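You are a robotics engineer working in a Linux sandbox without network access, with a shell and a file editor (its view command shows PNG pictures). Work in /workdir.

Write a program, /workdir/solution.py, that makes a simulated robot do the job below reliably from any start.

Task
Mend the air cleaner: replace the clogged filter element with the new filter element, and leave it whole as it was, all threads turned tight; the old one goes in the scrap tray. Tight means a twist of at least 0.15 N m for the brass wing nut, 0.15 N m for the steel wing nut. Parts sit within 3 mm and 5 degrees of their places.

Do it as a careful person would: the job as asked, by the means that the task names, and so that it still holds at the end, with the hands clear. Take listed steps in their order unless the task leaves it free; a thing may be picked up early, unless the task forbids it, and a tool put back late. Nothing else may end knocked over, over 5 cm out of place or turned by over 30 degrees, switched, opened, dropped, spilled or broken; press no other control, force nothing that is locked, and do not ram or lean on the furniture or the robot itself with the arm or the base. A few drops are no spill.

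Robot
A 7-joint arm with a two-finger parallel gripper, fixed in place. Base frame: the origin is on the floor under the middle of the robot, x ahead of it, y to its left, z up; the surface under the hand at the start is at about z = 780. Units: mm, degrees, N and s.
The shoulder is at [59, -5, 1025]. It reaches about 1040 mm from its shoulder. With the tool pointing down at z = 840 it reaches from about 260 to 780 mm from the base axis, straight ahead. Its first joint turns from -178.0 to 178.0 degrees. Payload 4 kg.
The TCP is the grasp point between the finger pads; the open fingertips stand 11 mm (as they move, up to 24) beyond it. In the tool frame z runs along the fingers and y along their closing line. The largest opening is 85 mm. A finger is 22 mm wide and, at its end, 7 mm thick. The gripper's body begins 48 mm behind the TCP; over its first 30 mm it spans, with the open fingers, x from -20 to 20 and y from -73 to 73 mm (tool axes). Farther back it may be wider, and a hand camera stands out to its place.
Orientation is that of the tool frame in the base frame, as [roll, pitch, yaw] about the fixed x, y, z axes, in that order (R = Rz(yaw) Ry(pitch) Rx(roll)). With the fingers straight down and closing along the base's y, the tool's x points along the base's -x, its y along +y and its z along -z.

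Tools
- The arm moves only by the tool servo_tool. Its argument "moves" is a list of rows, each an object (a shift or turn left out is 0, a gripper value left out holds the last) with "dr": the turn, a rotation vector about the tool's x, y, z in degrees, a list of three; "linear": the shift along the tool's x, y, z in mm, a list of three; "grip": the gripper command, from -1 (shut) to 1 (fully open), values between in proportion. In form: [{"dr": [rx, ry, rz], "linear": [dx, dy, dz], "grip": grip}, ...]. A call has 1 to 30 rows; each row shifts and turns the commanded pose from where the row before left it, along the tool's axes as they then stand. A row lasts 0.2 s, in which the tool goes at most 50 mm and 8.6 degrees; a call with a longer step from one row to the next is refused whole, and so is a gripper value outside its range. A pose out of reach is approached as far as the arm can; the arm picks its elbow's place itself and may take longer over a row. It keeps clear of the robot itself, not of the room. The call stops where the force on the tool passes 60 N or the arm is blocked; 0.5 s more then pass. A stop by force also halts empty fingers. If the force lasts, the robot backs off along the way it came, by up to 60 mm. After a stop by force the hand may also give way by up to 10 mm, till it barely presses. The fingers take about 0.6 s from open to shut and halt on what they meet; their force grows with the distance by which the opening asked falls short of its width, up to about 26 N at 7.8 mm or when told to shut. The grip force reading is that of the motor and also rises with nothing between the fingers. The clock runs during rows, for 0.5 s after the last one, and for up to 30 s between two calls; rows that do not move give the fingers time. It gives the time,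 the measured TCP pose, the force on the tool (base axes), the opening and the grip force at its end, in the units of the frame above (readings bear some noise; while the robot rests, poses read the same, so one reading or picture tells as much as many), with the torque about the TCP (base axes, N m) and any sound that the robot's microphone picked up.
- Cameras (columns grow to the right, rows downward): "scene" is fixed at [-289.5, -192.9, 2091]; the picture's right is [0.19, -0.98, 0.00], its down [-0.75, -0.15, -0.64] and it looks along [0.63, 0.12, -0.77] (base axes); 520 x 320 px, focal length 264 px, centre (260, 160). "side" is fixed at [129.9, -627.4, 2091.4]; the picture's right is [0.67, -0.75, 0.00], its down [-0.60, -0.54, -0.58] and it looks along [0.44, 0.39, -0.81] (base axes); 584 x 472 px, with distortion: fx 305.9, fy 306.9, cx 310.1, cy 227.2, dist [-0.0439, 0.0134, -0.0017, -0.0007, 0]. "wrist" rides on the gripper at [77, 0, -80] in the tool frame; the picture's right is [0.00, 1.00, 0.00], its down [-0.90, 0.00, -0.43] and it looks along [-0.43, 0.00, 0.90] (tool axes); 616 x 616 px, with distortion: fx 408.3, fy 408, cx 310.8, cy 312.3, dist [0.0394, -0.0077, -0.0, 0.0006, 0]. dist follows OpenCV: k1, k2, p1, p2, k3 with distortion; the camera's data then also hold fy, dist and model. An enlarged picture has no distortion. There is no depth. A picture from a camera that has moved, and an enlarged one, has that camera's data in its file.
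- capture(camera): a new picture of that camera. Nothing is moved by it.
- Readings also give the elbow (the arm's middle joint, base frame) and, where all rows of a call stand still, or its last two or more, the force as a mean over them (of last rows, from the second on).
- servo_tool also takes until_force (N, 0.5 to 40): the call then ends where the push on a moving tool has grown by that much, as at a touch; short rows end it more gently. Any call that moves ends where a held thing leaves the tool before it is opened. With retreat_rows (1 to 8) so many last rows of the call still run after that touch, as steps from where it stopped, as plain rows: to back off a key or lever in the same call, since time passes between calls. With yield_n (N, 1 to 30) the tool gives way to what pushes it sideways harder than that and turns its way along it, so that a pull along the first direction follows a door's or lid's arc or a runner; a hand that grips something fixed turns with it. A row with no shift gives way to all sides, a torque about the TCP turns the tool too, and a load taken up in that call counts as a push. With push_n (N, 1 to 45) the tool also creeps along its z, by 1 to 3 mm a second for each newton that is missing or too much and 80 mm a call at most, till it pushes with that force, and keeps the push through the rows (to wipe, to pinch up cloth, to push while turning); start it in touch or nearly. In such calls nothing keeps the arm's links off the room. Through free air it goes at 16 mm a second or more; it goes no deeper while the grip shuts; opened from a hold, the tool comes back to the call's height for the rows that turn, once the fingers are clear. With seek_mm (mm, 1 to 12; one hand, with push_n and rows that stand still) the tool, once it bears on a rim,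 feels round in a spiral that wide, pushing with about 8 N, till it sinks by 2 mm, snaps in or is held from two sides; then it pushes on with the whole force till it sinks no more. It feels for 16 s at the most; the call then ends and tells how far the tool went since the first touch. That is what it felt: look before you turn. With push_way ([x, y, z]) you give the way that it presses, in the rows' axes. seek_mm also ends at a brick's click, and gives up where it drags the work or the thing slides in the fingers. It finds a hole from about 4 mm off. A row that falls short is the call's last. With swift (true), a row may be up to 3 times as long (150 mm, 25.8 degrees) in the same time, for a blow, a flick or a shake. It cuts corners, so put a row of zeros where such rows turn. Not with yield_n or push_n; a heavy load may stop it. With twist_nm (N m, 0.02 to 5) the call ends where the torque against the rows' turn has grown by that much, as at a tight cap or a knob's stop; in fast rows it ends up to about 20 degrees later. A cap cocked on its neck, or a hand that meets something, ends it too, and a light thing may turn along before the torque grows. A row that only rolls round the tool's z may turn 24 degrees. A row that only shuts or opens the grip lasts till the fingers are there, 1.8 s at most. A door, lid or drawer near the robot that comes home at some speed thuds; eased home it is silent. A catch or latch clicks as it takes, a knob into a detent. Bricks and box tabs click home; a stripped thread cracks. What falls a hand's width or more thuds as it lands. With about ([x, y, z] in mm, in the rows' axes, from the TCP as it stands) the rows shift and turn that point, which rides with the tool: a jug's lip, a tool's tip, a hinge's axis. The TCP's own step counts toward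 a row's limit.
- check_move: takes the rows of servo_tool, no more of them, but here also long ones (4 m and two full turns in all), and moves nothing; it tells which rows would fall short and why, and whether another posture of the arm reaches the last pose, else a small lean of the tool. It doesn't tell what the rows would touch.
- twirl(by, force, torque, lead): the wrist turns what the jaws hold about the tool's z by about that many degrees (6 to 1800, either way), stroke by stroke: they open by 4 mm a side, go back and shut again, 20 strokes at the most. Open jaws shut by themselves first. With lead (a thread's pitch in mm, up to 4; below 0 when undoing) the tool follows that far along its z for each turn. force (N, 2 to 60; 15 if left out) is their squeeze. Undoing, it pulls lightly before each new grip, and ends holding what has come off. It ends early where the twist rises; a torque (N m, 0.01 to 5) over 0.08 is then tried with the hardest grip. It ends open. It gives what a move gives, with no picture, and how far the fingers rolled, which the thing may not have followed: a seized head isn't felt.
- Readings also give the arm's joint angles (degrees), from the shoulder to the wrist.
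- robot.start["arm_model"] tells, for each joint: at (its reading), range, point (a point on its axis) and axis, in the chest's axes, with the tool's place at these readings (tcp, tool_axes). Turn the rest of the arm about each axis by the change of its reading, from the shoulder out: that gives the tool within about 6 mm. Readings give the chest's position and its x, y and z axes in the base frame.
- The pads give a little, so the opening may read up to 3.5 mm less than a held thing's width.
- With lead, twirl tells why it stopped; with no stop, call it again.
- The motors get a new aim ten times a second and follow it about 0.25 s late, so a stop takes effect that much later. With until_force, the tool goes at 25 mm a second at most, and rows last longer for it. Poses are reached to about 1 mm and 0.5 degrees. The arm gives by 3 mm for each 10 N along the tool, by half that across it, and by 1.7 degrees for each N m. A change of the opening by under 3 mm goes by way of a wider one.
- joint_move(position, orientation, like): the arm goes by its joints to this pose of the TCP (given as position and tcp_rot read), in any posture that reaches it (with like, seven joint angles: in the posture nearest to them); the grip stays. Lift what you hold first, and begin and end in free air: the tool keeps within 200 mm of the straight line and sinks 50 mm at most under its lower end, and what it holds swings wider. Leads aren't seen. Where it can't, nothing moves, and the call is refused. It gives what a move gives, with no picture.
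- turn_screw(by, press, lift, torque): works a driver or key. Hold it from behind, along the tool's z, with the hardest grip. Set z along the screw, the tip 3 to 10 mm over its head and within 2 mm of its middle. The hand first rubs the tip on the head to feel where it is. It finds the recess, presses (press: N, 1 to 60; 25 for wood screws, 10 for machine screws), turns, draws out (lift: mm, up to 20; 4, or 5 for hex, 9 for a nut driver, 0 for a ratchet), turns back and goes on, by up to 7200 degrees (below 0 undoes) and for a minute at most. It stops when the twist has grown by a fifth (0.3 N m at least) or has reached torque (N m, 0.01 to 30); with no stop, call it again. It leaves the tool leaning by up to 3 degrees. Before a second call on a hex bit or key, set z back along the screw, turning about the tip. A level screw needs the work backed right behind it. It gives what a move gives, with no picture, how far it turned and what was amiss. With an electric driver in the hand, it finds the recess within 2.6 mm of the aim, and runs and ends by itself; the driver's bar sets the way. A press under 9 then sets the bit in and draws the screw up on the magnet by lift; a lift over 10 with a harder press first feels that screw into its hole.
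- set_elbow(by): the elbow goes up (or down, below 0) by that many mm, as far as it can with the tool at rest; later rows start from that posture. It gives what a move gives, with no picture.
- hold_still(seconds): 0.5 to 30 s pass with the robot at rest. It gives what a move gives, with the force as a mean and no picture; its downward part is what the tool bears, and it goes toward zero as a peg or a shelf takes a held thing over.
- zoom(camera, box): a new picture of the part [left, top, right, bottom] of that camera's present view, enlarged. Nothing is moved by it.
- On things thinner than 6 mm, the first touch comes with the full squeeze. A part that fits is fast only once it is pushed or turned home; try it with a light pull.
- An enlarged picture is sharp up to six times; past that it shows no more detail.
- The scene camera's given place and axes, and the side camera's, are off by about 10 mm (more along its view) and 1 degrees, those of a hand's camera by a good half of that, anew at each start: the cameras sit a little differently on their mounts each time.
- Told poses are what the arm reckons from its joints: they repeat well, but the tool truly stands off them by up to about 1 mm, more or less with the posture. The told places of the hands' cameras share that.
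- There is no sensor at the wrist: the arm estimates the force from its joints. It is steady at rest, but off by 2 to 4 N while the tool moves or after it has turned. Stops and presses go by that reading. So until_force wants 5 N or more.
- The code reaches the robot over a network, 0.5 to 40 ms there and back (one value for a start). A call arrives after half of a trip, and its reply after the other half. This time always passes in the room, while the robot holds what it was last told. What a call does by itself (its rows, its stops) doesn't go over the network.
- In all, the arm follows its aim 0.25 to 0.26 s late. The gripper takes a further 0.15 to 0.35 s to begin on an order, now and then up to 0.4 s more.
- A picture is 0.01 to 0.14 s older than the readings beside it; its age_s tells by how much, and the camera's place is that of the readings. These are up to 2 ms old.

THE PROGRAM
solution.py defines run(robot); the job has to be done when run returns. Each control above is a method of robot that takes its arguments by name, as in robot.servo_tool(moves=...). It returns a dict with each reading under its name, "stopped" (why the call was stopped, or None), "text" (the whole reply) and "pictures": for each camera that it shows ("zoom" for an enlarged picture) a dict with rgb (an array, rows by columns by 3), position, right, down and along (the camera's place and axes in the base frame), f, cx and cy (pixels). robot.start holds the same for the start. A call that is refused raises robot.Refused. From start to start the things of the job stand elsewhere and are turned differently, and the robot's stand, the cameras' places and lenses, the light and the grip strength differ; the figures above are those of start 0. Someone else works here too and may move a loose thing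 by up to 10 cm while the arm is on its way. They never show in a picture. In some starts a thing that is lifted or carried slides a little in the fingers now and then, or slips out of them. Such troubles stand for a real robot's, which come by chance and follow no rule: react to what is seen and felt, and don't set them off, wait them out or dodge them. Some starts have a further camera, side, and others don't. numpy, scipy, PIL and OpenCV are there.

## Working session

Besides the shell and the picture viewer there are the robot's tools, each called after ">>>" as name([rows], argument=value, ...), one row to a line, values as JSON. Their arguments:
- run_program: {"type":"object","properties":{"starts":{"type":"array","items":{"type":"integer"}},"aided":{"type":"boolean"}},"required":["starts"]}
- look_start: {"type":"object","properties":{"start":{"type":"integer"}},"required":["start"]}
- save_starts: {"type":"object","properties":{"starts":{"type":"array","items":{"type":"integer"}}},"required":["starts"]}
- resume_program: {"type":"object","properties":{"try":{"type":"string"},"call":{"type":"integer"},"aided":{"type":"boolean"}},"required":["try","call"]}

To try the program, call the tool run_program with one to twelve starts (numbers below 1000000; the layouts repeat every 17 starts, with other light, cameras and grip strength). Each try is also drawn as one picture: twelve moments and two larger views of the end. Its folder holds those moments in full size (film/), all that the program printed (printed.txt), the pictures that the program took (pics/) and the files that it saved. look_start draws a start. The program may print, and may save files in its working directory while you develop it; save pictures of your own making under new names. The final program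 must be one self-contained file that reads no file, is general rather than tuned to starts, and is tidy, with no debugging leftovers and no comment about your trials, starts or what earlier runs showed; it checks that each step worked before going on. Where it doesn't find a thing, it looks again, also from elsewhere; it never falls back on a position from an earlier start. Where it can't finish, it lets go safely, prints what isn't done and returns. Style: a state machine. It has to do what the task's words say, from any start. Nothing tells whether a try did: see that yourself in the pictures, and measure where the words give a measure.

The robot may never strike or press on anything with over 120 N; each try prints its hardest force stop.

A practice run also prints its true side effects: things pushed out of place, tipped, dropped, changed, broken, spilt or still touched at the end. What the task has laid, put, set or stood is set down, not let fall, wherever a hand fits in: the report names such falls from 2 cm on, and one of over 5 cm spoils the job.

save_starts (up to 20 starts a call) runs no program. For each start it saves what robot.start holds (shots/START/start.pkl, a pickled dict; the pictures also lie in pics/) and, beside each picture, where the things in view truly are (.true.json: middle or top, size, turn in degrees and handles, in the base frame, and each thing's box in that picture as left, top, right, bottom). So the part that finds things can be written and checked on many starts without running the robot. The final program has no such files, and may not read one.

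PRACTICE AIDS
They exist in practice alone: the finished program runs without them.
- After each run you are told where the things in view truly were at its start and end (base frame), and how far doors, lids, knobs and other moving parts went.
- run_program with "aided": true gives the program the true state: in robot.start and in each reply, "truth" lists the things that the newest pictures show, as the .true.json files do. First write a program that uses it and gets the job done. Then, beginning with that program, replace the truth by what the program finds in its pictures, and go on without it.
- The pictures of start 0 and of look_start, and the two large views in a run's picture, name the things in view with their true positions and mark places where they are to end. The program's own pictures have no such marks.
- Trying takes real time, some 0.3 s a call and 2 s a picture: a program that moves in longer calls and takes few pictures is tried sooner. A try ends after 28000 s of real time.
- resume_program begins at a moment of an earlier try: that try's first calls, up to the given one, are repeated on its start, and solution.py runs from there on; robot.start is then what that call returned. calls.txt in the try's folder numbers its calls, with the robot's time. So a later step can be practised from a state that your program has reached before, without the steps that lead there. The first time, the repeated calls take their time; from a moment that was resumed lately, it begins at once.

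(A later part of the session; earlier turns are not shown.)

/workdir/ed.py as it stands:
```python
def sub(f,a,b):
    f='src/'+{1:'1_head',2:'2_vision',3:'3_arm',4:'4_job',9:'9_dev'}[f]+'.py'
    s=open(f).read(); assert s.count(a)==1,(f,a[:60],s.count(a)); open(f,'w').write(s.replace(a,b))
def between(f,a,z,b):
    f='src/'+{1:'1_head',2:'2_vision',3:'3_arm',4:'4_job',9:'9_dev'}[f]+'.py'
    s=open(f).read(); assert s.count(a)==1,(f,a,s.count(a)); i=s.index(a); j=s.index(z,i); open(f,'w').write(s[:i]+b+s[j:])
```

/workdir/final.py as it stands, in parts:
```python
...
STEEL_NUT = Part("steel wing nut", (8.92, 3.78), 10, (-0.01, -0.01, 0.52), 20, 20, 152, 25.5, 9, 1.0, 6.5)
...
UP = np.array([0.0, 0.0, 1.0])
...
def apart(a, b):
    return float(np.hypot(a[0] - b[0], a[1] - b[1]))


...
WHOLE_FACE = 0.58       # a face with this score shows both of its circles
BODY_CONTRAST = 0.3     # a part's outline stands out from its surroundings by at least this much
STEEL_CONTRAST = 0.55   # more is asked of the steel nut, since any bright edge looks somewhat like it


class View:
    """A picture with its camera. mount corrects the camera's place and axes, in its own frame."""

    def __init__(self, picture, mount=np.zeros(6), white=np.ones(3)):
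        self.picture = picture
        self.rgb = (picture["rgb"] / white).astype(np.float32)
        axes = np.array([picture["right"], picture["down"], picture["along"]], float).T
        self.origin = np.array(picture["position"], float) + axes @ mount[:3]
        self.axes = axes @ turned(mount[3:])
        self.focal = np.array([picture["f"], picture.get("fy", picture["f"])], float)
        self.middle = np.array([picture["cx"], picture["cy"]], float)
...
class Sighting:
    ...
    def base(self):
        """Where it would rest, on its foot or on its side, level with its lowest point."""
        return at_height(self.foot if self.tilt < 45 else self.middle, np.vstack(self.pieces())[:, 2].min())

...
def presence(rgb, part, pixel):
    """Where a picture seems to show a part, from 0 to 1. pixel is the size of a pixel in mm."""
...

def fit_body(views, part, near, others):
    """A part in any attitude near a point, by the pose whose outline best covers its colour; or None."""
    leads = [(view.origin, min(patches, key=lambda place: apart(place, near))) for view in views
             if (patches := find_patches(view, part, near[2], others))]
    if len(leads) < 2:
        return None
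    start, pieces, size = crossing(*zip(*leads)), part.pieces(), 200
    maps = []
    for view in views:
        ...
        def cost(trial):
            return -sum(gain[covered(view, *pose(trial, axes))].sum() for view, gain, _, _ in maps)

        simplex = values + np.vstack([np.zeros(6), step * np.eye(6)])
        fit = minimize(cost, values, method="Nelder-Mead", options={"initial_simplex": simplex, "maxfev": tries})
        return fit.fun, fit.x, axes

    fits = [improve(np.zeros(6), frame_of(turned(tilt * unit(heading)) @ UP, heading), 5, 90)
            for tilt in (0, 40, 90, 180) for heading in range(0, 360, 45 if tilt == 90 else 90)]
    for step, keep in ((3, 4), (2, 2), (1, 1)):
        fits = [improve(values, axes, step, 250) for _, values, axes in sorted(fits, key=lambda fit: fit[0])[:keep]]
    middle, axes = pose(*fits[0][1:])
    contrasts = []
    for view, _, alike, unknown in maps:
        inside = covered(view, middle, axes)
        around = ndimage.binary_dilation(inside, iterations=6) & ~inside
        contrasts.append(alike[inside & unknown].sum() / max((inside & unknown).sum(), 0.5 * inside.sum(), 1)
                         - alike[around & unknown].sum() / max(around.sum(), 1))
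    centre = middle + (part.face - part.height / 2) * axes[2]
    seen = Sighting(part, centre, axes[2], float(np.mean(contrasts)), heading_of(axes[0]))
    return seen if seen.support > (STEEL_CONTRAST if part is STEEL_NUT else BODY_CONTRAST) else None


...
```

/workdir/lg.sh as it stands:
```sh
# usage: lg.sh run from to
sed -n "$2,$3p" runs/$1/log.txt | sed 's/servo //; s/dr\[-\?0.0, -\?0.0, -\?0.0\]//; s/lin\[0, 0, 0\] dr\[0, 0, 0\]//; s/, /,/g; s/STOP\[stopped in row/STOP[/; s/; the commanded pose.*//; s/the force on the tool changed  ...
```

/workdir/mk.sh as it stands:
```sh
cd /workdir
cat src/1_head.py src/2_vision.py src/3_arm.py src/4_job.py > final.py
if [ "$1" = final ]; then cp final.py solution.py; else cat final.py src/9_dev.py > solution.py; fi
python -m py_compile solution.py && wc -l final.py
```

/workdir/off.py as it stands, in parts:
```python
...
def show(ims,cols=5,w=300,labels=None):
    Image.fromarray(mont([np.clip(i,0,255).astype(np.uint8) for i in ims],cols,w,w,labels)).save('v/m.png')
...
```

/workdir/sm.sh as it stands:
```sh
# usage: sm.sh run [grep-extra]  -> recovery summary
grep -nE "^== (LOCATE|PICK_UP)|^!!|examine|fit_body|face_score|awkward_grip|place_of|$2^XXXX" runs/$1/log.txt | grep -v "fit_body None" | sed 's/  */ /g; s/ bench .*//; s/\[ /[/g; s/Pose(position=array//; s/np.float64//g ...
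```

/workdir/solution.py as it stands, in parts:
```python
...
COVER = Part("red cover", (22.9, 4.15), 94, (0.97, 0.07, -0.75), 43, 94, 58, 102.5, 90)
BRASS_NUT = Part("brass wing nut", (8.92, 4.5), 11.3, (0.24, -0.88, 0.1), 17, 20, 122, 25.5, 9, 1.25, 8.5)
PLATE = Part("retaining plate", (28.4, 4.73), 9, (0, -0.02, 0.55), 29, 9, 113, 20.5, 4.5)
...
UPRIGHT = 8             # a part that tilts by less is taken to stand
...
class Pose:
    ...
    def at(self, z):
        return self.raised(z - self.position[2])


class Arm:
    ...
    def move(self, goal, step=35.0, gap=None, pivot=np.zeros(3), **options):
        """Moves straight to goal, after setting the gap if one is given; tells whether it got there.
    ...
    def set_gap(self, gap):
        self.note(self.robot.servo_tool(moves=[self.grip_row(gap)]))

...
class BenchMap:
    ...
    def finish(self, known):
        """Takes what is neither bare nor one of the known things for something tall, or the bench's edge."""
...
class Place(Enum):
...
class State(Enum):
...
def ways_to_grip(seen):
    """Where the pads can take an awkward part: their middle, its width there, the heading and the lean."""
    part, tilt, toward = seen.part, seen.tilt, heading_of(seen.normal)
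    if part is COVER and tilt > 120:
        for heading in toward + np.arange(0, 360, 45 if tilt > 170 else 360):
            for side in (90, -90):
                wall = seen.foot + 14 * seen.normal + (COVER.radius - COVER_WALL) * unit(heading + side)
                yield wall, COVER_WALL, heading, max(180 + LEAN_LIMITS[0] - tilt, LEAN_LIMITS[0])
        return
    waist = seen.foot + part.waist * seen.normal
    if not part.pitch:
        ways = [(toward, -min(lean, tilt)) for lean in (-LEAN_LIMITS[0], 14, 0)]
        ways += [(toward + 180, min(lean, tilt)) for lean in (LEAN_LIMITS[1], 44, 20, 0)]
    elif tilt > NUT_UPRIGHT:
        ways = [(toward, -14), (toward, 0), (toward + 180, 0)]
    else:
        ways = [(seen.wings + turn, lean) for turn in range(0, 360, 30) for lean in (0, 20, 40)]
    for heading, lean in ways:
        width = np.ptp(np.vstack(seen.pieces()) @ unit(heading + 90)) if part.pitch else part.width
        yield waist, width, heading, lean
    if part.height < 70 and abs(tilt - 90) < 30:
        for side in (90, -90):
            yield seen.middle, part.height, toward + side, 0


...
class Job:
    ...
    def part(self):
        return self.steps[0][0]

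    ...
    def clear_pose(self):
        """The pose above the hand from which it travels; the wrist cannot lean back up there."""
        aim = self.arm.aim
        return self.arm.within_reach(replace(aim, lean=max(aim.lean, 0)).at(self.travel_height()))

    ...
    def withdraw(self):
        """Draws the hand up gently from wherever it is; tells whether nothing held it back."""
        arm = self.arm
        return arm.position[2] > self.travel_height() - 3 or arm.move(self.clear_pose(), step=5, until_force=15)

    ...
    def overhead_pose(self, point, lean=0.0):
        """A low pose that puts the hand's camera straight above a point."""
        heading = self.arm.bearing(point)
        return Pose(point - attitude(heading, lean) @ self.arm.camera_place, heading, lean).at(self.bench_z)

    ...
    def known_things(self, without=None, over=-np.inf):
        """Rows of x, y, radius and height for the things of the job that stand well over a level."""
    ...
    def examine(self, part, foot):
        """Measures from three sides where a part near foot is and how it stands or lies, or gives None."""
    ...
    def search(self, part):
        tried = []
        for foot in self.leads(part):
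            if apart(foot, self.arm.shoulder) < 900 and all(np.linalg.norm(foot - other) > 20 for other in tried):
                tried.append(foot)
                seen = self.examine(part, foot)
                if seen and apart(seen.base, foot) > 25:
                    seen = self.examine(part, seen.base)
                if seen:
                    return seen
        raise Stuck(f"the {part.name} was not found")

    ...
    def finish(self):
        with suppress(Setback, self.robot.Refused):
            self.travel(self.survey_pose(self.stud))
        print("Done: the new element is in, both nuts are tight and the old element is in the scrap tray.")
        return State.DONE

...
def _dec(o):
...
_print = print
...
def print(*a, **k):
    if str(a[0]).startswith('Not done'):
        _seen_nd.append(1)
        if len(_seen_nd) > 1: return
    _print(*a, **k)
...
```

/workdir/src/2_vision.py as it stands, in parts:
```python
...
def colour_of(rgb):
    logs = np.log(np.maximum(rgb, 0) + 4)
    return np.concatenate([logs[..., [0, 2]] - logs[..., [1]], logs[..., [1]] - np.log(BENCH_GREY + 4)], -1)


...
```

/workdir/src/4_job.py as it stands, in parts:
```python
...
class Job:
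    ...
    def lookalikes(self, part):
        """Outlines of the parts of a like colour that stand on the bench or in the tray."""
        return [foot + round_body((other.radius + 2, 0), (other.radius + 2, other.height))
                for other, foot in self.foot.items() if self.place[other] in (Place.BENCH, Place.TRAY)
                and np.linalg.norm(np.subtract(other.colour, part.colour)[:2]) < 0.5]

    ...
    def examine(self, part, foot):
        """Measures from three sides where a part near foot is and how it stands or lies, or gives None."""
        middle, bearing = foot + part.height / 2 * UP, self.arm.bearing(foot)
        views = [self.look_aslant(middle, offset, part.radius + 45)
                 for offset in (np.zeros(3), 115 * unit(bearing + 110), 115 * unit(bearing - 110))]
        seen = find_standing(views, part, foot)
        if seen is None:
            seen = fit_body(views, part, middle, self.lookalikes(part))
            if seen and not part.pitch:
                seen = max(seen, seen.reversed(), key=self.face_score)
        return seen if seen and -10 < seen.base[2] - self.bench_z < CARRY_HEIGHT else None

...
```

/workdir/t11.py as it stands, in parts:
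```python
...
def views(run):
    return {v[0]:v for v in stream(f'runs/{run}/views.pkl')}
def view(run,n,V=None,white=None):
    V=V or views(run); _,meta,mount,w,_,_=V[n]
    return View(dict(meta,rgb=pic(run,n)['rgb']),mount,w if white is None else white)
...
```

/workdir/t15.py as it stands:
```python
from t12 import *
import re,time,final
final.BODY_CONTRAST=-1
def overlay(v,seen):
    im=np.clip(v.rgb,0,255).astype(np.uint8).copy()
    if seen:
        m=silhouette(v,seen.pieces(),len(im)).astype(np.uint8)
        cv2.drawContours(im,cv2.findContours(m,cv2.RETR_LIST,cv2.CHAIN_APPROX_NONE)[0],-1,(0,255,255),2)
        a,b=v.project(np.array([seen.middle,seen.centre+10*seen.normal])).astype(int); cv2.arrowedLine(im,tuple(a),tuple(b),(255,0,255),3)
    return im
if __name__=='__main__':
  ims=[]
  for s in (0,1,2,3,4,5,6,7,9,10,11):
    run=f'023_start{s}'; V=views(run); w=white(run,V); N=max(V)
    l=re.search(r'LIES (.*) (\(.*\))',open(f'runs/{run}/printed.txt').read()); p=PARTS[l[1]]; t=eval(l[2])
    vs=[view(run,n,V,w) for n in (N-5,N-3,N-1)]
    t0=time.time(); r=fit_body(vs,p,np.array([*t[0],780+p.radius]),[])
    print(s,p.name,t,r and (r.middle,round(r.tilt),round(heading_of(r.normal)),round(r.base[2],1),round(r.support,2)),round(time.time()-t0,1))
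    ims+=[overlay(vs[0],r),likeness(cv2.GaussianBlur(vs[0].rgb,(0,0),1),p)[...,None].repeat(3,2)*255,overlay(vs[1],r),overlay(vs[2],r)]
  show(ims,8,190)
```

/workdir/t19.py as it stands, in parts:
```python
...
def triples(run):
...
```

```bash
cd /workdir && cat > res2.py <<'E'
# usage: python res2.py run:call:STATE ...   (several resume points in one build; stops once the part is dealt with)
import sys,base64,os,re
os.system('sh mk.sh')
L=[]
for a in sys.argv[1:]:
    r,c,s=a.split(':'); L.append((int(c),base64.b64encode(open(f'runs/{r}/st_{c}_{s}.z','rb').read())))
    log=open(f'runs/{r}/log.txt').read()
    print(r,'real call',int(c)+sum(int(n)<=int(c) for n in re.findall(r'^#(\d+) .*FORCED',log,re.M)))
open('solution.py','a').write(f'''
_RESUMES={L!r}
_run0=run
def run(robot):
    global _RESUME,_RESUME_CALL
    def d(x):
        j=_dec(_pk.loads(_z.decompress(_b64.b64decode(x[1])))[1]); return np.linalg.norm(j.arm.position-robot.start['position'])
    _RESUME_CALL,_RESUME=min(_RESUMES,key=d); _run0(robot)
_first=[]
def _HOOK(job,n):
    if not _first and n!='FIND_CLEANER':
        _first.append(job.part); job.bench.finish(job.known_things()); job.arm.twisted=False; job.setbacks.clear()
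    if _first and n in ('TAKE_OFF','FETCH','START_THREAD') and (job.part is not _first[0] or n=='START_THREAD'):
        print('RECOVERED',_first[0].name,[v for k,v in job.robot.T.items() if _first[0].name in k]); return State.DONE
    if n=='GIVE_UP': print('LIES',[v for k,v in job.robot.T.items() if job.part.name in k])
''')
E
python res2.py 026_start0:538:LOCATE 026_start3:86:LOCATE 026_start6:186:LOCATE 026_start12:373:LOCATE 026_start13:107:LOCATE 024_start1:104:LOCATE
```

```text
1686 final.py
026_start0 real call 542
026_start3 real call 87
026_start6 real call 188
026_start12 real call 378
026_start13 real call 108
024_start1 real call 105
```

>>> resume_program(try="026_start3", call=87, aided=true)

```text
start 3: the program ran to its end; ended at 444 s after 148 calls; force stops 0; side effects: none; picture: runs/027_start3/film.png
truly, at the start (base frame, mm): new filter element middle [402.0, -265.0, 807.0], turned 45.0 degrees; red cover middle [495.0, -353.0, 885.0], turned -135.0 degrees; steel wing nut middle [495.0, -353.0, 942.0], turned -135.0 degrees; air scrap top [354.0, -481.0, 784.0], turned -135.0 degrees; scrap tray middle [354.0, -481.0, 795.0], turned -135.0 degrees; air cleaner housing middle [495.0, -353.0, 861.0], turned -135.0 degrees
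truly, at the end (base frame, mm): new filter element middle [392.0, -264.0, 807.0], turned 27.0 degrees; red cover middle [496.0, -354.0, 885.0], turned -135.0 degrees; steel wing nut middle [416.0, -295.0, 787.0], turned 44.0 degrees; air scrap top [354.0, -481.0, 784.0], turned -135.0 degrees; pot of mint middle [726.0, 14.0, 871.0], turned -129.0 degrees; air cleaner housing middle [495.0, -354.0, 861.0], turned -135.0 degrees; pot of mint middle [871.0, -130.0, 870.0], turned -159.0 degrees
Stuck: the steel wing nut was not found.
LIES [([416.0, -295.0], 774.0, 44.0, 125)]
Not done: the steel wing nut to the bench.
calls 234 pics 73 cpu 121
```

>>> resume_program(try="026_start6", call=188, aided=true)

```text
start 6: the program ran to its end; ended at 438 s after 24 calls; force stops 0; side effects: none; picture: runs/028_start6/film.png
truly, at the start (base frame, mm): new filter element middle [538.0, -136.0, 807.0], turned -173.0 degrees; red cover middle [424.0, -353.0, 885.0], turned -135.0 degrees; steel wing nut middle [424.0, -353.0, 942.0], turned -135.0 degrees; air scrap top [283.0, -481.0, 784.0], turned -135.0 degrees; scrap tray middle [283.0, -481.0, 795.0], turned -135.0 degrees; air cleaner housing middle [424.0, -353.0, 861.0], turned -135.0 degrees
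truly, at the end (base frame, mm): new filter element middle [538.0, -136.0, 807.0], turned -173.0 degrees; foam sleeve middle [425.0, -354.0, 864.0], turned -135.0 degrees; white retaining plate middle [425.0, -354.0, 897.0], turned -135.0 degrees; red cover middle [249.0, -332.0, 827.0], turned -151.0 degrees; brass wing nut middle [577.0, -272.0, 790.0], turned -44.0 degrees; air scrap top [283.0, -481.0, 784.0], turned -135.0 degrees; air cleaner housing middle [424.0, -353.0, 861.0], turned -135.0 degrees; clay plant pot middle [686.0, -474.0, 850.0], turned -135.0 degrees; pot of mint middle [800.0, -131.0, 870.0], turned -159.0 degrees; pot of mint middle [655.0, 14.0, 871.0], turned -129.0 degrees; pot of mint middle [940.0, -263.0, 878.0], turned -155.0 degrees; clay plant pot middle [523.0, -636.0, 850.0], turned -135.0 degrees; scrap tray middle [283.0, -481.0, 795.0], turned -135.0 degrees
RECOVERED brass wing nut [([577.0, -272.0], 780.0, -44.0, 0)]
calls 210 pics 7 cpu 3
```

>>> resume_program(try="026_start13", call=108, aided=true)

```text
start 13: the program ran to its end; ended at 314 s after 64 calls; force stops 0; side effects: none; picture: runs/029_start13/film.png
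truly, at the start (base frame, mm): new filter element middle [736.0, -269.0, 807.0], turned 28.0 degrees; red cover middle [601.0, -318.0, 885.0], turned -135.0 degrees; steel wing nut middle [601.0, -318.0, 942.0], turned -135.0 degrees; air scrap top [460.0, -445.0, 784.0], turned -135.0 degrees
truly, at the end (base frame, mm): new filter element middle [736.0, -269.0, 807.0], turned 28.0 degrees; foam sleeve middle [603.0, -320.0, 864.0], turned -138.0 degrees; white retaining plate middle [600.0, -318.0, 897.0], turned -137.0 degrees; red cover middle [441.0, -291.0, 827.0], turned -160.0 degrees; steel wing nut middle [547.0, -168.0, 790.0], turned 147.0 degrees; air scrap top [460.0, -445.0, 784.0], turned -135.0 degrees; air cleaner housing middle [601.0, -318.0, 861.0], turned -135.0 degrees; scrap tray middle [460.0, -445.0, 795.0], turned -135.0 degrees; clay plant pot middle [700.0, -601.0, 850.0], turned -135.0 degrees; clay plant pot middle [863.0, -438.0, 850.0], turned -135.0 degrees
RECOVERED red cover [([441.0, -291.0], 780.0, -160.0, 0)]
calls 171 pics 27 cpu 12
```

>>> resume_program(try="026_start12", call=378, aided=true)

```text
start 12: the program ran to its end; ended at 919 s after 96 calls; force stops 0; side effects: none; picture: runs/030_start12/film.png
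truly, at the start (base frame, mm): new filter element middle [802.0, -181.0, 807.0], turned -88.0 degrees; red cover middle [566.0, -283.0, 885.0], turned -135.0 degrees; steel wing nut middle [566.0, -283.0, 942.0], turned -135.0 degrees; air scrap top [424.0, -410.0, 784.0], turned -135.0 degrees; scrap tray middle [424.0, -410.0, 795.0], turned -135.0 degrees
truly, at the end (base frame, mm): new filter element middle [802.0, -181.0, 807.0], turned -88.0 degrees; foam sleeve middle [465.0, -185.0, 806.0], turned -139.0 degrees; white retaining plate middle [326.0, -301.0, 784.0], turned -120.0 degrees; red cover middle [579.0, -135.0, 827.0], turned 28.0 degrees; steel wing nut middle [522.0, -109.0, 790.0], turned -38.0 degrees; clogged filter element middle [416.0, -407.0, 811.0], turned -47.0 degrees; air scrap top [422.0, -413.0, 784.0], turned -134.0 degrees; scrap tray middle [422.0, -413.0, 795.0], turned -134.0 degrees; air cleaner housing middle [566.0, -283.0, 861.0], turned -135.0 degrees; clay plant pot middle [665.0, -566.0, 850.0], turned -135.0 degrees; plant saucer middle [474.0, -757.0, 794.0], turned -135.0 degrees; clay plant pot middle [827.0, -403.0, 850.0], turned -135.0 degrees
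Setback with the clogged filter element: it does not stand where it was put.
RECOVERED clogged filter element [([416.0, -407.0], 784.0, -47.0, 0)]
calls 469 pics 30 cpu 19
```

>>> resume_program(try="026_start0", call=542, aided=true)

```text
start 0: the program ran to its end; ended at 1110 s after 64 calls; force stops 0; side effects: air nut outer is still touched; picture: runs/031_start0/film.png
truly, at the start (base frame, mm): new filter element middle [504.0, -196.0, 807.0], turned -98.0 degrees; red cover middle [354.0, -353.0, 885.0], turned -135.0 degrees; steel wing nut middle [354.0, -353.0, 942.0], turned -135.0 degrees; air scrap top [212.0, -481.0, 784.0], turned -135.0 degrees; pot of mint middle [585.0, 14.0, 871.0], turned -129.0 degrees; air cleaner housing middle [354.0, -353.0, 861.0], turned -135.0 degrees
truly, at the end (base frame, mm): new filter element middle [353.0, -353.0, 865.0], turned -120.0 degrees; white retaining plate middle [353.0, -353.0, 897.0], turned -124.0 degrees; red cover middle [354.0, -353.0, 885.0], turned -132.0 degrees; brass wing nut middle [354.0, -354.0, 912.0], turned 128.0 degrees; steel wing nut middle [354.0, -354.0, 948.0], turned -140.0 degrees; clogged filter element middle [212.0, -478.0, 811.0], turned -157.0 degrees; air scrap top [212.0, -481.0, 784.0], turned -135.0 degrees; air cleaner housing middle [354.0, -354.0, 861.0], turned -135.0 degrees; scrap tray middle [212.0, -481.0, 795.0], turned -135.0 degrees; clay plant pot middle [615.0, -474.0, 850.0], turned -135.0 degrees; clay plant pot middle [453.0, -636.0, 850.0], turned -135.0 degrees; pot of mint middle [729.0, -131.0, 870.0], turned -159.0 degrees; pot of mint middle [585.0, 14.0, 871.0], turned -129.0 degrees
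Setback with the steel wing nut: it does not stand where it was put.
RECOVERED steel wing nut [([354.0, -354.0], 938.0, -140.0, 0)]
calls 602 pics 20 cpu 22
```

>>> resume_program(try="024_start1", call=105, aided=true)

```text
start 1: the program ran to its end; ended at 359 s after 69 calls; force stops 0; side effects: none; picture: runs/032_start1/film.png
truly, at the start (base frame, mm): new filter element middle [367.0, -221.0, 807.0], turned 120.0 degrees; red cover middle [460.0, -318.0, 885.0], turned -135.0 degrees; steel wing nut middle [460.0, -318.0, 942.0], turned -135.0 degrees; air scrap top [318.0, -445.0, 784.0], turned -135.0 degrees; air cleaner housing middle [460.0, -318.0, 861.0], turned -135.0 degrees; pot of mint middle [691.0, 49.0, 871.0], turned -129.0 degrees
truly, at the end (base frame, mm): new filter element middle [367.0, -221.0, 807.0], turned 120.0 degrees; foam sleeve middle [459.0, -320.0, 864.0], turned -135.0 degrees; white retaining plate middle [459.0, -319.0, 897.0], turned -135.0 degrees; red cover middle [574.0, -224.0, 827.0], turned 169.0 degrees; brass wing nut middle [460.0, -318.0, 913.0], turned -135.0 degrees; steel wing nut middle [535.0, -165.0, 790.0], turned -126.0 degrees; air scrap top [318.0, -445.0, 784.0], turned -135.0 degrees; air cleaner housing middle [460.0, -318.0, 861.0], turned -135.0 degrees; clay plant pot middle [721.0, -438.0, 850.0], turned -135.0 degrees; pot of mint middle [835.0, -95.0, 870.0], turned -159.0 degrees; pot of mint middle [691.0, 49.0, 871.0], turned -129.0 degrees; scrap tray middle [318.0, -445.0, 795.0], turned -135.0 degrees; clay plant pot middle [559.0, -601.0, 850.0], turned -135.0 degrees; pot of mint middle [976.0, -228.0, 878.0], turned -155.0 degrees
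Setback with the red cover: it does not stand where it was put.
RECOVERED red cover [([574.0, -224.0], 780.0, 169.0, 0)]
calls 173 pics 22 cpu 18
```

```bash
cd /workdir && grep "examine\|fit_body [a-z]\|zoom pic\|capture" runs/027_start3/log.txt | grep -B3 examine | grep -v "^--" | awk '/examine/{print p, $0} /pic/{p=$3}' | head -14 | cut -c1-90; cat > t20.py <<'E'
from t19 import *
run='027_start3'; V=views(run); ims=[]
for p,t,foot,res in triples(run):
    if apart(foot,(416,-295))<40:
        vs=[view(run,n,V) for n in t]; final.STEEL_CONTRAST=-1
        r=fit_body(vs,p,foot+10*UP,[]); print(t,foot,r and (r.middle,r.tilt,r.support))
        for v in vs:
            ims+=[overlay(v,r),presence(cv2.resize(v.rgb,(200,200),interpolation=cv2.INTER_AREA),p,0.68)[...,None].repeat(3,2)*255]
show(ims,6,250)
E
python t20.py
```

```text
pic3     examine [ 493.3 -299.6  780. ] -> None
pic6     examine [ 495.28 -353.49  932.  ] -> None
pic10     examine [ 430.49 -309.99  780.  ] -> None
pic13     examine [ 412.17 -297.83  780.  ] -> None
pic16     examine [ 494.89 -381.82  780.  ] -> None
pic19     examine [ 560.6  -367.46  780.  ] -> None
pic22     examine [ 432.07 -393.01  780.  ] -> None
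pic25     examine [ 457.67 -160.51  920.  ] -> None
pic29     examine [ 502.47 -269.03  780.  ] -> None
pic32     examine [ 532.23 -300.52  780.  ] -> None
pic35     examine [ 548.79 -316.88  780.  ] -> None
pic38     examine [ 432.2 -340.5  780. ] -> None
pic41     examine [ 403.16 -337.97  780.  ] -> None
pic44     examine [ 394.87 -187.53  880.  ] -> None
[8, 9, 10] [ 430.49 -309.99  780.  ] (array([ 448.66, -321.75,  793.84]), 149.76916568434982, 0.3930056174710915)
[11, 12, 13] [ 412.17 -297.83  780.  ] (array([ 422.69, -299.7 ,  790.39]), 110.05219724693322, 0.2530233500702654)
```

View /workdir/v/m.png

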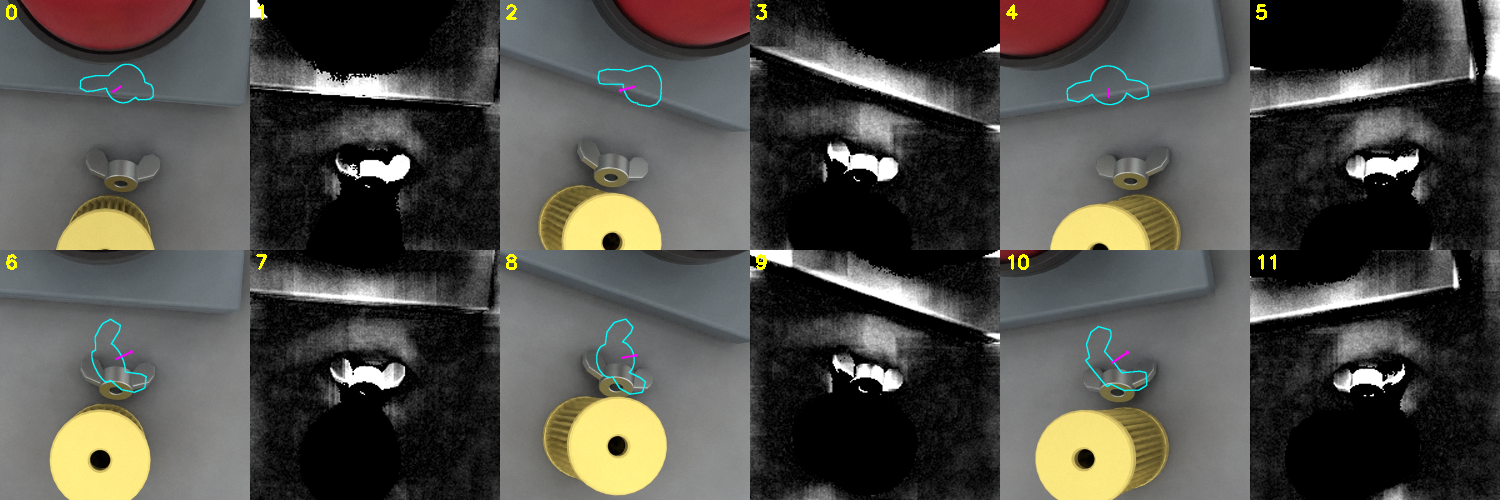

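```bash
cd /workdir && cat > e1.py <<'E'
from ed import *
between(2,"    # Bare steel may mirror","\n\ndef edge_field",'''    # Bare steel may mirror the bench's own grey, but it is brighter than the shadow round it, and sharply so.
    colour = colour_of(rgb)
    lustre, relief = (cv2.morphologyEx(colour[..., 2], kind, np.ones((2 * round(reach / pixel) + 1,) * 2))
                      for kind, reach in ((cv2.MORPH_TOPHAT, 10), (cv2.MORPH_GRADIENT, 1)))
    sharp = ndimage.maximum_filter(relief, round(9 / pixel))
    grey = (np.linalg.norm(colour[..., :2], axis=-1) < 0.14 + 0.4 * lustre) & (colour[..., 2] > -0.35)
    return np.clip(lustre / 0.2, 0, 1) * np.clip(sharp / 0.1 - 1, 0, 1) * grey
''')
E
cp src/2_vision.py /tmp/2v.py; python e1.py; sh mk.sh; python t20.py; cp v/m.png v/m2.png; sed -i 's/^ims=\[\]$/ims=[]; final.STEEL_CONTRAST=-1/' t19.py; python t19.py | sed 's/np.float64//g' | awk '$(NF-2)>0.4' | cut -c1-130
```

```text
1689 final.py
[8, 9, 10] [ 430.49 -309.99  780.  ] (array([ 415.32, -294.54,  787.8 ]), 142.5667776679017, 0.5397246651023071)
[11, 12, 13] [ 412.17 -297.83  780.  ] (array([ 422.4 , -294.89,  791.87]), 138.5462697158065, 0.3749683275787293)
026_start0 105 [ 205. -313.  780.] [ 241. -311.  786.] 120 11 778.2 0.67 None 0
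026_start0 127 [ 238. -311.  780.] [ 241. -310.  788.] 117 14 779.6 0.71 None 3
024_start2 21 [ 509. -215.  780.] [ 533. -235.  811.] 29 137 797.9 0.42 None 4
024_start2 28 [ 424. -206.  780.] [ 419. -200.  790.] 88 -149 780.7 0.73 steel 5
024_start2 31 [ 420. -201.  781.] [ 427. -190.  790.] 93 157 780.9 0.82 steel 6
024_start2 166 [ 445. -212.  780.] [ 422. -211.  789.] 88 -178 779.9 0.83 steel 7
024_start2 187 [ 566. -283.  932.] [ 566. -283.  951.] 4 47 940.5 0.78 steel 9
024_start2 190 [ 565. -284.  940.] [ 565. -283.  951.] 6 -136 940.2 0.8 steel 10
024_start2 193 [ 564. -284.  939.] [ 565. -283.  950.] 5 -144 939.3 0.81 steel 11
```

View /workdir/v/m2.png

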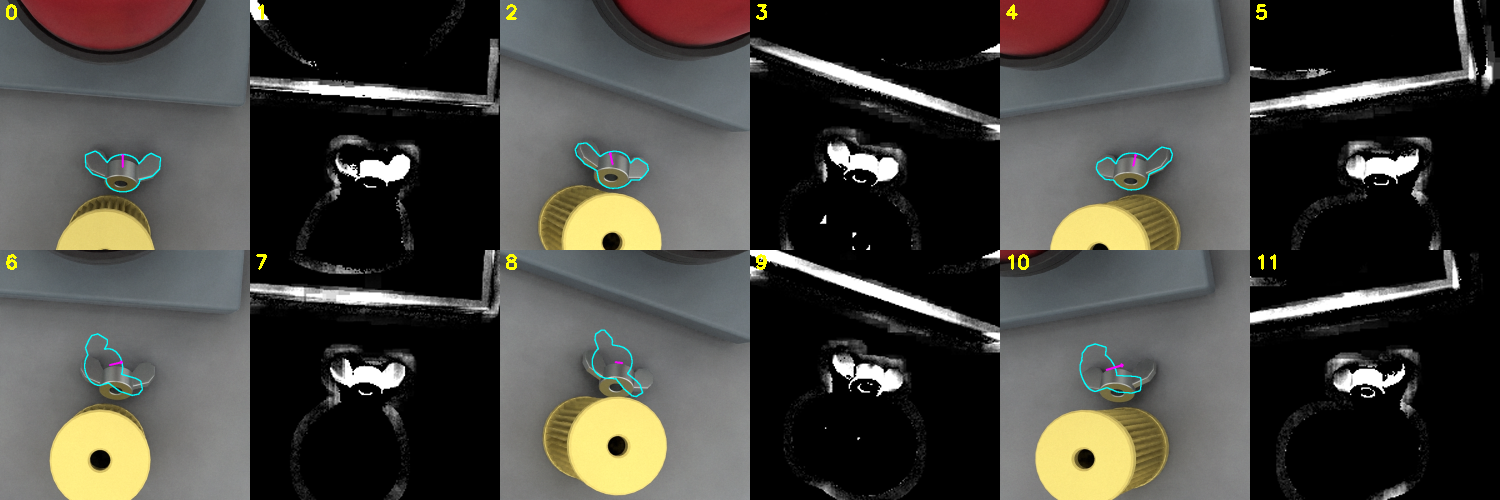

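```bash
cd /workdir && cat > e1.py <<'E'
from ed import *
sub(2,"for tilt in (0, 40, 90, 180) for heading in range(0, 360, 45 if tilt == 90 else 90)]","for tilt in (0, 45, 90, 130, 180) for heading in range(0, 360 if tilt % 180 else 180, 45)]")
sub(2,"STEEL_CONTRAST = 0.55 ","STEEL_CONTRAST = 0.48 ")
E
python e1.py; sh mk.sh; python t20.py; python t19.py | sed 's/np.float64//g' | awk '$(NF-2)>0.39' | cut -c1-130;  python res2.py 026_start3:86:LOCATE
```

```text
1689 final.py
[8, 9, 10] [ 430.49 -309.99  780.  ] (array([ 416.22, -294.59,  788.19]), 114.95887021423692, 0.5339415164345828)
[11, 12, 13] [ 412.17 -297.83  780.  ] (array([ 414.17, -295.06,  787.66]), 156.44873223363618, 0.4843499217283706)
026_start0 105 [ 205. -313.  780.] [ 241. -311.  786.] 130 12 778.2 0.68 None 0
026_start0 127 [ 238. -311.  780.] [ 241. -310.  788.] 117 14 779.6 0.71 None 3
026_start3 21 [ 493. -300.  780.] [ 456. -316.  842.] 50 -33 829.1 0.4 None 5
026_start3 28 [ 333. -488.  780.] [ 296. -457.  798.] 3 -5 787.3 0.4 None 6
024_start2 21 [ 509. -215.  780.] [ 533. -235.  811.] 29 137 797.9 0.42 None 7
024_start2 28 [ 424. -206.  780.] [ 419. -200.  789.] 90 -147 780.6 0.73 steel 8
024_start2 31 [ 420. -201.  781.] [ 427. -190.  790.] 93 158 780.8 0.83 steel 9
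024_start2 166 [ 445. -212.  780.] [ 422. -211.  789.] 88 -178 780.1 0.83 steel 10
024_start2 187 [ 566. -283.  932.] [ 566. -283.  951.] 4 47 940.5 0.78 steel 11
024_start2 190 [ 565. -284.  940.] [ 566. -282.  951.] 6 66 940.2 0.78 steel 12
024_start2 193 [ 564. -284.  939.] [ 565. -283.  950.] 5 -144 939.3 0.81 steel 13
1689 final.py
026_start3 real call 87
```

>>> resume_program(try="026_start3", call=87, aided=true)

```text
start 3: the program ran to its end; ended at 476 s after 154 calls; force stops 0; side effects: none; picture: runs/033_start3/film.png
truly, at the start (base frame, mm): new filter element middle [402.0, -265.0, 807.0], turned 45.0 degrees; red cover middle [495.0, -353.0, 885.0], turned -135.0 degrees; steel wing nut middle [495.0, -353.0, 942.0], turned -135.0 degrees; air scrap top [354.0, -481.0, 784.0], turned -135.0 degrees; scrap tray middle [354.0, -481.0, 795.0], turned -135.0 degrees; air cleaner housing middle [495.0, -353.0, 861.0], turned -135.0 degrees
truly, at the end (base frame, mm): new filter element middle [392.0, -264.0, 807.0], turned 27.0 degrees; red cover middle [496.0, -354.0, 885.0], turned -135.0 degrees; steel wing nut middle [416.0, -295.0, 787.0], turned 44.0 degrees; air scrap top [354.0, -481.0, 784.0], turned -135.0 degrees; pot of mint middle [726.0, 14.0, 871.0], turned -129.0 degrees; air cleaner housing middle [495.0, -354.0, 861.0], turned -135.0 degrees; pot of mint middle [871.0, -130.0, 870.0], turned -159.0 degrees
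Stuck: the steel wing nut was not found.
LIES [([416.0, -295.0], 774.0, 44.0, 125)]
Not done: the steel wing nut to the bench.
calls 240 pics 76 cpu 150
```

```bash
cd /workdir && grep "examine\|fit_body [a-z]\|zoom pic\|capture" runs/033_start3/log.txt | awk '/examine|fit_body/{print p, $0} /pic/{p=$3}' | head -8 | cut -c1-170; sed -i 's/027_start3/033_start3/' t20.py; python t20.py
```

```text
pic3     examine [ 493.3 -299.6  780. ] -> None
pic6     examine [ 495.28 -353.49  932.  ] -> None
pic10     examine [ 550.22 -306.51  780.  ] -> None
pic13     examine [ 412.1  -297.23  780.  ] -> None
pic16     examine [ 494.71 -381.56  780.  ] -> None
pic19     examine [ 560.35 -365.51  780.  ] -> None
pic22     examine [ 430.97 -391.52  780.  ] -> None
pic25     examine [ 460.13 -164.18  920.  ] -> None
[11, 12, 13] [ 412.1  -297.23  780.  ] (array([ 412.34, -298.57,  789.6 ]), 126.51857247085326, 0.43527850992083544)
[30, 31, 32] [ 416.21 -295.11  780.54] (array([ 416.58, -294.38,  788.51]), 115.46587189917989, 0.4377419371389489)
[57, 58, 59] [ 434.14 -303.43  780.  ] (array([ 418.85, -295.74,  789.6 ]), 95.87774763258844, 0.4314688260995016)
```

```bash
cd /workdir && cat > e1.py <<'E'
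from ed import *
between(2,"BODY_CONTRAST = 0.3 ","\n\nclass View","CLEAR_BODY = 0.52       # an outline that stands out from its surroundings by this much is a part's\nFAINT_BODY = 0.36       # this is enough if it also rests level with the bench\n")
sub(2,"def fit_body(views, part, near, others):","def fit_body(views, part, near, others, floor):")
sub(2,"    return seen if seen.support > (STEEL_CONTRAST if part is STEEL_NUT else BODY_CONTRAST) else None","    return seen if seen.support > (FAINT_BODY if abs(seen.base[2] - floor) < 5 else CLEAR_BODY) else None")
sub(4,"fit_body(views, part, middle, self.lookalikes(part))","fit_body(views, part, middle, self.lookalikes(part), self.bench_z)")
E
python e1.py; python res2.py 026_start3:86:LOCATE
```

```text
1689 final.py
026_start3 real call 87
```

>>> resume_program(try="026_start3", call=87, aided=true)

```text
start 3: the program ran to its end; ended at 1001 s after 432 calls; force stops 0; side effects: none; picture: runs/034_start3/film.png
truly, at the start (base frame, mm): new filter element middle [402.0, -265.0, 807.0], turned 45.0 degrees; red cover middle [495.0, -353.0, 885.0], turned -135.0 degrees; steel wing nut middle [495.0, -353.0, 942.0], turned -135.0 degrees; air scrap top [354.0, -481.0, 784.0], turned -135.0 degrees; scrap tray middle [354.0, -481.0, 795.0], turned -135.0 degrees; air cleaner housing middle [495.0, -353.0, 861.0], turned -135.0 degrees
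truly, at the end (base frame, mm): new filter element middle [392.0, -264.0, 807.0], turned 27.0 degrees; red cover middle [496.0, -354.0, 885.0], turned -135.0 degrees; steel wing nut middle [416.0, -295.0, 787.0], turned 44.0 degrees; air scrap top [354.0, -481.0, 784.0], turned -135.0 degrees; air cleaner housing middle [495.0, -354.0, 861.0], turned -135.0 degrees; scrap tray middle [354.0, -481.0, 795.0], turned -135.0 degrees
Setback with the steel wing nut: the fingers do not get down round it.
Setback with the steel wing nut: the fingers do not get down round it.
Stuck: the steel wing nut was not found.
LIES [([416.0, -295.0], 774.0, 44.0, 125)]
Not done: the steel wing nut to the bench.
calls 518 pics 210 cpu 386
```

```bash
cd /workdir && sh sm.sh 034_start3 | grep -v "> None" | cut -c1-150; sh lg.sh 034_start3 1 1000 170 | grep -A5 "== PICK_UP" | grep "^#"
```

```text
1:== LOCATE 06:41:13 steel wing nut call 86
109: fit_body steel wing nut foot[409.67 -288.04 791.47] tilt115.9 sup0.63 w43 mid[415.95 -294.49 787.1 ] toward-46 base779.1
110: examine [439.15 -334.82 780. ] -> steel wing nut foot[409.67 -288.04 791.47] tilt115.9 sup0.63 w43
121: fit_body steel wing nut foot[422.57 -292.03 806.39] tilt146.6 sup0.36 w11 mid[420.19 -296.99 798.04] toward-116 base784.2
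122: examine [415.95 -294.49 779.11] -> steel wing nut foot[422.57 -292.03 806.39] tilt146.6 sup0.36 w11
123: place_of Place.AWKWARD
124:== PICK_UP 06:43:03 steel wing nut call 145
125: awkward_grip (([420.43, -296.49, 812.87]), heading=-115.6, lean=0, roll=0.0), (36.8))
128:!! Setback the fingers do not get down round it
132:== LOCATE 06:43:11 steel wing nut call 149
221: fit_body steel wing nut foot[409.99 -288.12 793.68] tilt114.2 sup0.58 w45 mid[416.09 -294.89 789.57] toward-48 base781.5
222: examine [443.41 -308.89 780. ] -> steel wing nut foot[409.99 -288.12 793.68] tilt114.2 sup0.58 w45
323: fit_body steel wing nut foot[562.1 -357.45 794.3 ] tilt132.6 sup0.68 w-169 mid[564.99 -350.67 787.54] toward67 base774.7
324: examine [633.17 -384.92 780. ] -> steel wing nut foot[562.1 -357.45 794.3 ] tilt132.6 sup0.68 w-169
374: fit_body steel wing nut foot[292.94 -457.01 784.82] tilt8.4 sup0.38 w44 mid[293.37 -458.42 794.71] toward-73 base783.5
375: examine [319.84 -513.74 780. ] -> steel wing nut foot[292.94 -457.01 784.82] tilt8.4 sup0.38 w44
413: fit_body steel wing nut foot[409.16 -293.19 795.35] tilt143.7 sup0.55 w49 mid[414.52 -295.72 787.29] toward-25 base776.0
414: examine [453.26 -290.62 780. ] -> steel wing nut foot[409.16 -293.19 795.35] tilt143.7 sup0.55 w49
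425: fit_body steel wing nut foot[407.91 -305.04 798.6 ] tilt130.1 sup0.38 w77 mid[414.73 -301.59 792.16] toward27 base778.7
426: examine [414.52 -295.72 776.02] -> steel wing nut foot[407.91 -305.04 798.6 ] tilt130.1 sup0.38 w77
427: place_of Place.AWKWARD
428:== PICK_UP 06:47:36 steel wing nut call 300
429: awkward_grip (([414.05, -301.93, 806.8 ]), heading=206.8, lean=0, roll=0.0), (37.9))
432:!! Setback the fingers do not get down round it
436:== LOCATE 06:47:45 steel wing nut call 304
600: fit_body steel wing nut foot[410.14 -288.25 792.01] tilt112.5 sup0.55 w44 mid[416.54 -294.91 788.18] toward-46 base780.0
601: examine [434.62 -313.22 780. ] -> steel wing nut foot[410.14 -288.25 792.01] tilt112.5 sup0.55 w44
699: fit_body steel wing nut foot[579.59 -342.85 802.98] tilt144.6 sup0.74 w73 mid[573.9 -341.75 794.83] toward169 base784.8
700: examine [633.12 -383.77 780. ] -> steel wing nut foot[579.59 -342.85 802.98] tilt144.6 sup0.74 w73
738: fit_body steel wing nut foot[294.22 -455.89 785.04] tilt7.1 sup0.42 w45 mid[295.15 -456.72 794.97] toward-42 base783.9
739: examine [318.25 -512.32 780. ] -> steel wing nut foot[294.22 -455.89 785.04] tilt7.1 sup0.42 w45
777: fit_body steel wing nut foot[469.04 -295.17 800.6 ] tilt125.7 sup0.45 w-164 mid[473.26 -288.23 794.76] toward59 base780.6
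778: examine [541.26 -245.47 780. ] -> steel wing nut foot[469.04 -295.17 800.6 ] tilt125.7 sup0.45 w-164
855:!! Stuck the steel wing nut was not found
#146 t295 n10 lin[-8.5,-120.6,2.7] dr[-13.3,-25.0,59.8] g[53] p[420.5,-296.2,983.5] r[-179.9,-0.1,-115.6] F[0.2,-0.4,-0.5] Mz-0.02 gap53.1 9,-4,-72 
#147 t300 n30 lin[0.0,-0.0,146.5] {uf10} p[421.1,-297.1,895.3] r[-179.6,-0.2,-115.6] F[-1.3,1.0,1.8] Mz0.01 gap53.1 9,-6,-71 STOP[ 21: force
#301 t587 n15 lin[-38.1,-99.9,-2.2] dr[-21.3,-25.0,95.9] g[54] p[414.4,-302.2,983.8] r[-179.9,-0.2,-153.2] F[-0.5,-0.1,0.3] Mz-0.2 gap54.5 40,-18,-96 
#302 t594 n30 lin[0.0,0.1,147.6] {uf10} p[414.6,-303.1,855.2] r[-179.9,0.2,-153.2] F[-0.1,0.2,0.9] Mz0.06 gap54.5 35,-26,-89 STOP[ 29: force
```

```bash
cd /workdir && cat > e1.py <<'E'
from ed import *
sub(4,'''                    seen = self.examine(part, seen.base)
''','''                    again = self.examine(part, seen.base)
                    seen = seen if again and again.tilt > UPRIGHT and again.support < seen.support else again
''')
sub(4,"        ways = [(toward, -14), (toward, 0), (toward + 180, 0)]\n","        ways = [(toward + turn, lean) for turn in (0, 180) for lean in (-14, 0, 20, 40)]\n")
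E
python e1.py; cat > x_loop.py <<'E'

_rng = np.random.default_rng()
_armed = [None]; _trial = {}; _res = []
_CYCLE = [STEEL_NUT, COVER, BRASS_NUT] * 3
def print(*a, **k):
    L('PRINT', *a)
    if str(a[0]).startswith(('calls', 'Trace')): _print('; '.join(_res)); _print(*a)
def _truth(job, p):
    t = [v for k, v in job.robot.T.items() if p.name in k]
    return t[0] if t else None
def _HOOK(job, n):
    _armed[0] = None
    if n == 'NEXT_STEP' and job.steps and job.steps[0] == (PLATE, Place.BENCH) and job.place[BRASS_NUT] is Place.BENCH:
        job.steps = [(p, Place.STUD) for p in _CYCLE]
    if n == 'NEXT_STEP' and job.steps[:2] == [(BRASS_NUT, Place.BENCH), (PLATE, Place.BENCH)] and job.place[BRASS_NUT] is Place.BENCH:
        job.steps = [(p, Place.STUD) for p in _CYCLE]
    if n in ('FETCH', 'PICK_UP') and _trial and 'pose' not in _trial: _trial['pose'] = _truth(job, job.part)
    if n == 'FIT':
        if not _trial: _armed[0] = job
        else:
            _res.append(f"ok {job.part.name[:5]} t{_trial['pose'][3]} z{_trial['pose'][1]:.0f} s{job.setbacks[job.part]}"); L('RESULT', _res[-1])
            _trial.clear(); job.setbacks.clear(); job.steps[0] = (job.part, Place.BENCH); return State.SET_DOWN
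    if n == 'INSPECT': return State.DONE
    if n == 'GIVE_UP':
        p = job.part; _res.append(f"FAIL {p.name[:5]} {_trial.get('pose')} now {_truth(job, p)} call {job.robot.n}"); L('RESULT', _res[-1]); _trial.clear()
        job.steps = [s for s in job.steps if s[0] is not p]; job.place[p] = Place.UNKNOWN; job.held = None; job.failed_grips.clear()
        if not job.steps or job.steps[0][1] is not Place.STUD: return State.DONE
        job.arm.set_gap(85); job.withdraw(); return State.NEXT_STEP
def _CALL(s, name, k):
    m = k.get('moves', [])
    if _armed[0] and name == 'servo_tool' and len(k) == 1:
        job = _armed[0]; _armed[0] = None; _trial['part'] = job.part
        arm = job.arm
        arm.move(job.clear_pose(), step=25)
        goal = job.overhead_pose(job.stud).at(arm.aim.position[2])
        a, b = arm.aim, goal; f = _rng.uniform(0, 0.8)
        mid = Pose(a.position + f * (b.position - a.position), a.heading, a.lean)
        arm.move(mid, step=18)
        way = (b.position - a.position) / max(np.linalg.norm(b.position - a.position), 1) * 18 @ arm.aim.axes
        s._r.servo_tool(moves=[{'linear': way.tolist(), 'grip': 1.0}, {'linear': way.tolist()}, {'linear': way.tolist()}])
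        r = dict(s._r.servo_tool(moves=[{'grip': -1.0}])); r['stopped'] = 'FORCED DROP; x'
        return r
E
sh mk.sh && cat x_loop.py >> solution.py && python -m py_compile solution.py
```

```text
1690 final.py
```

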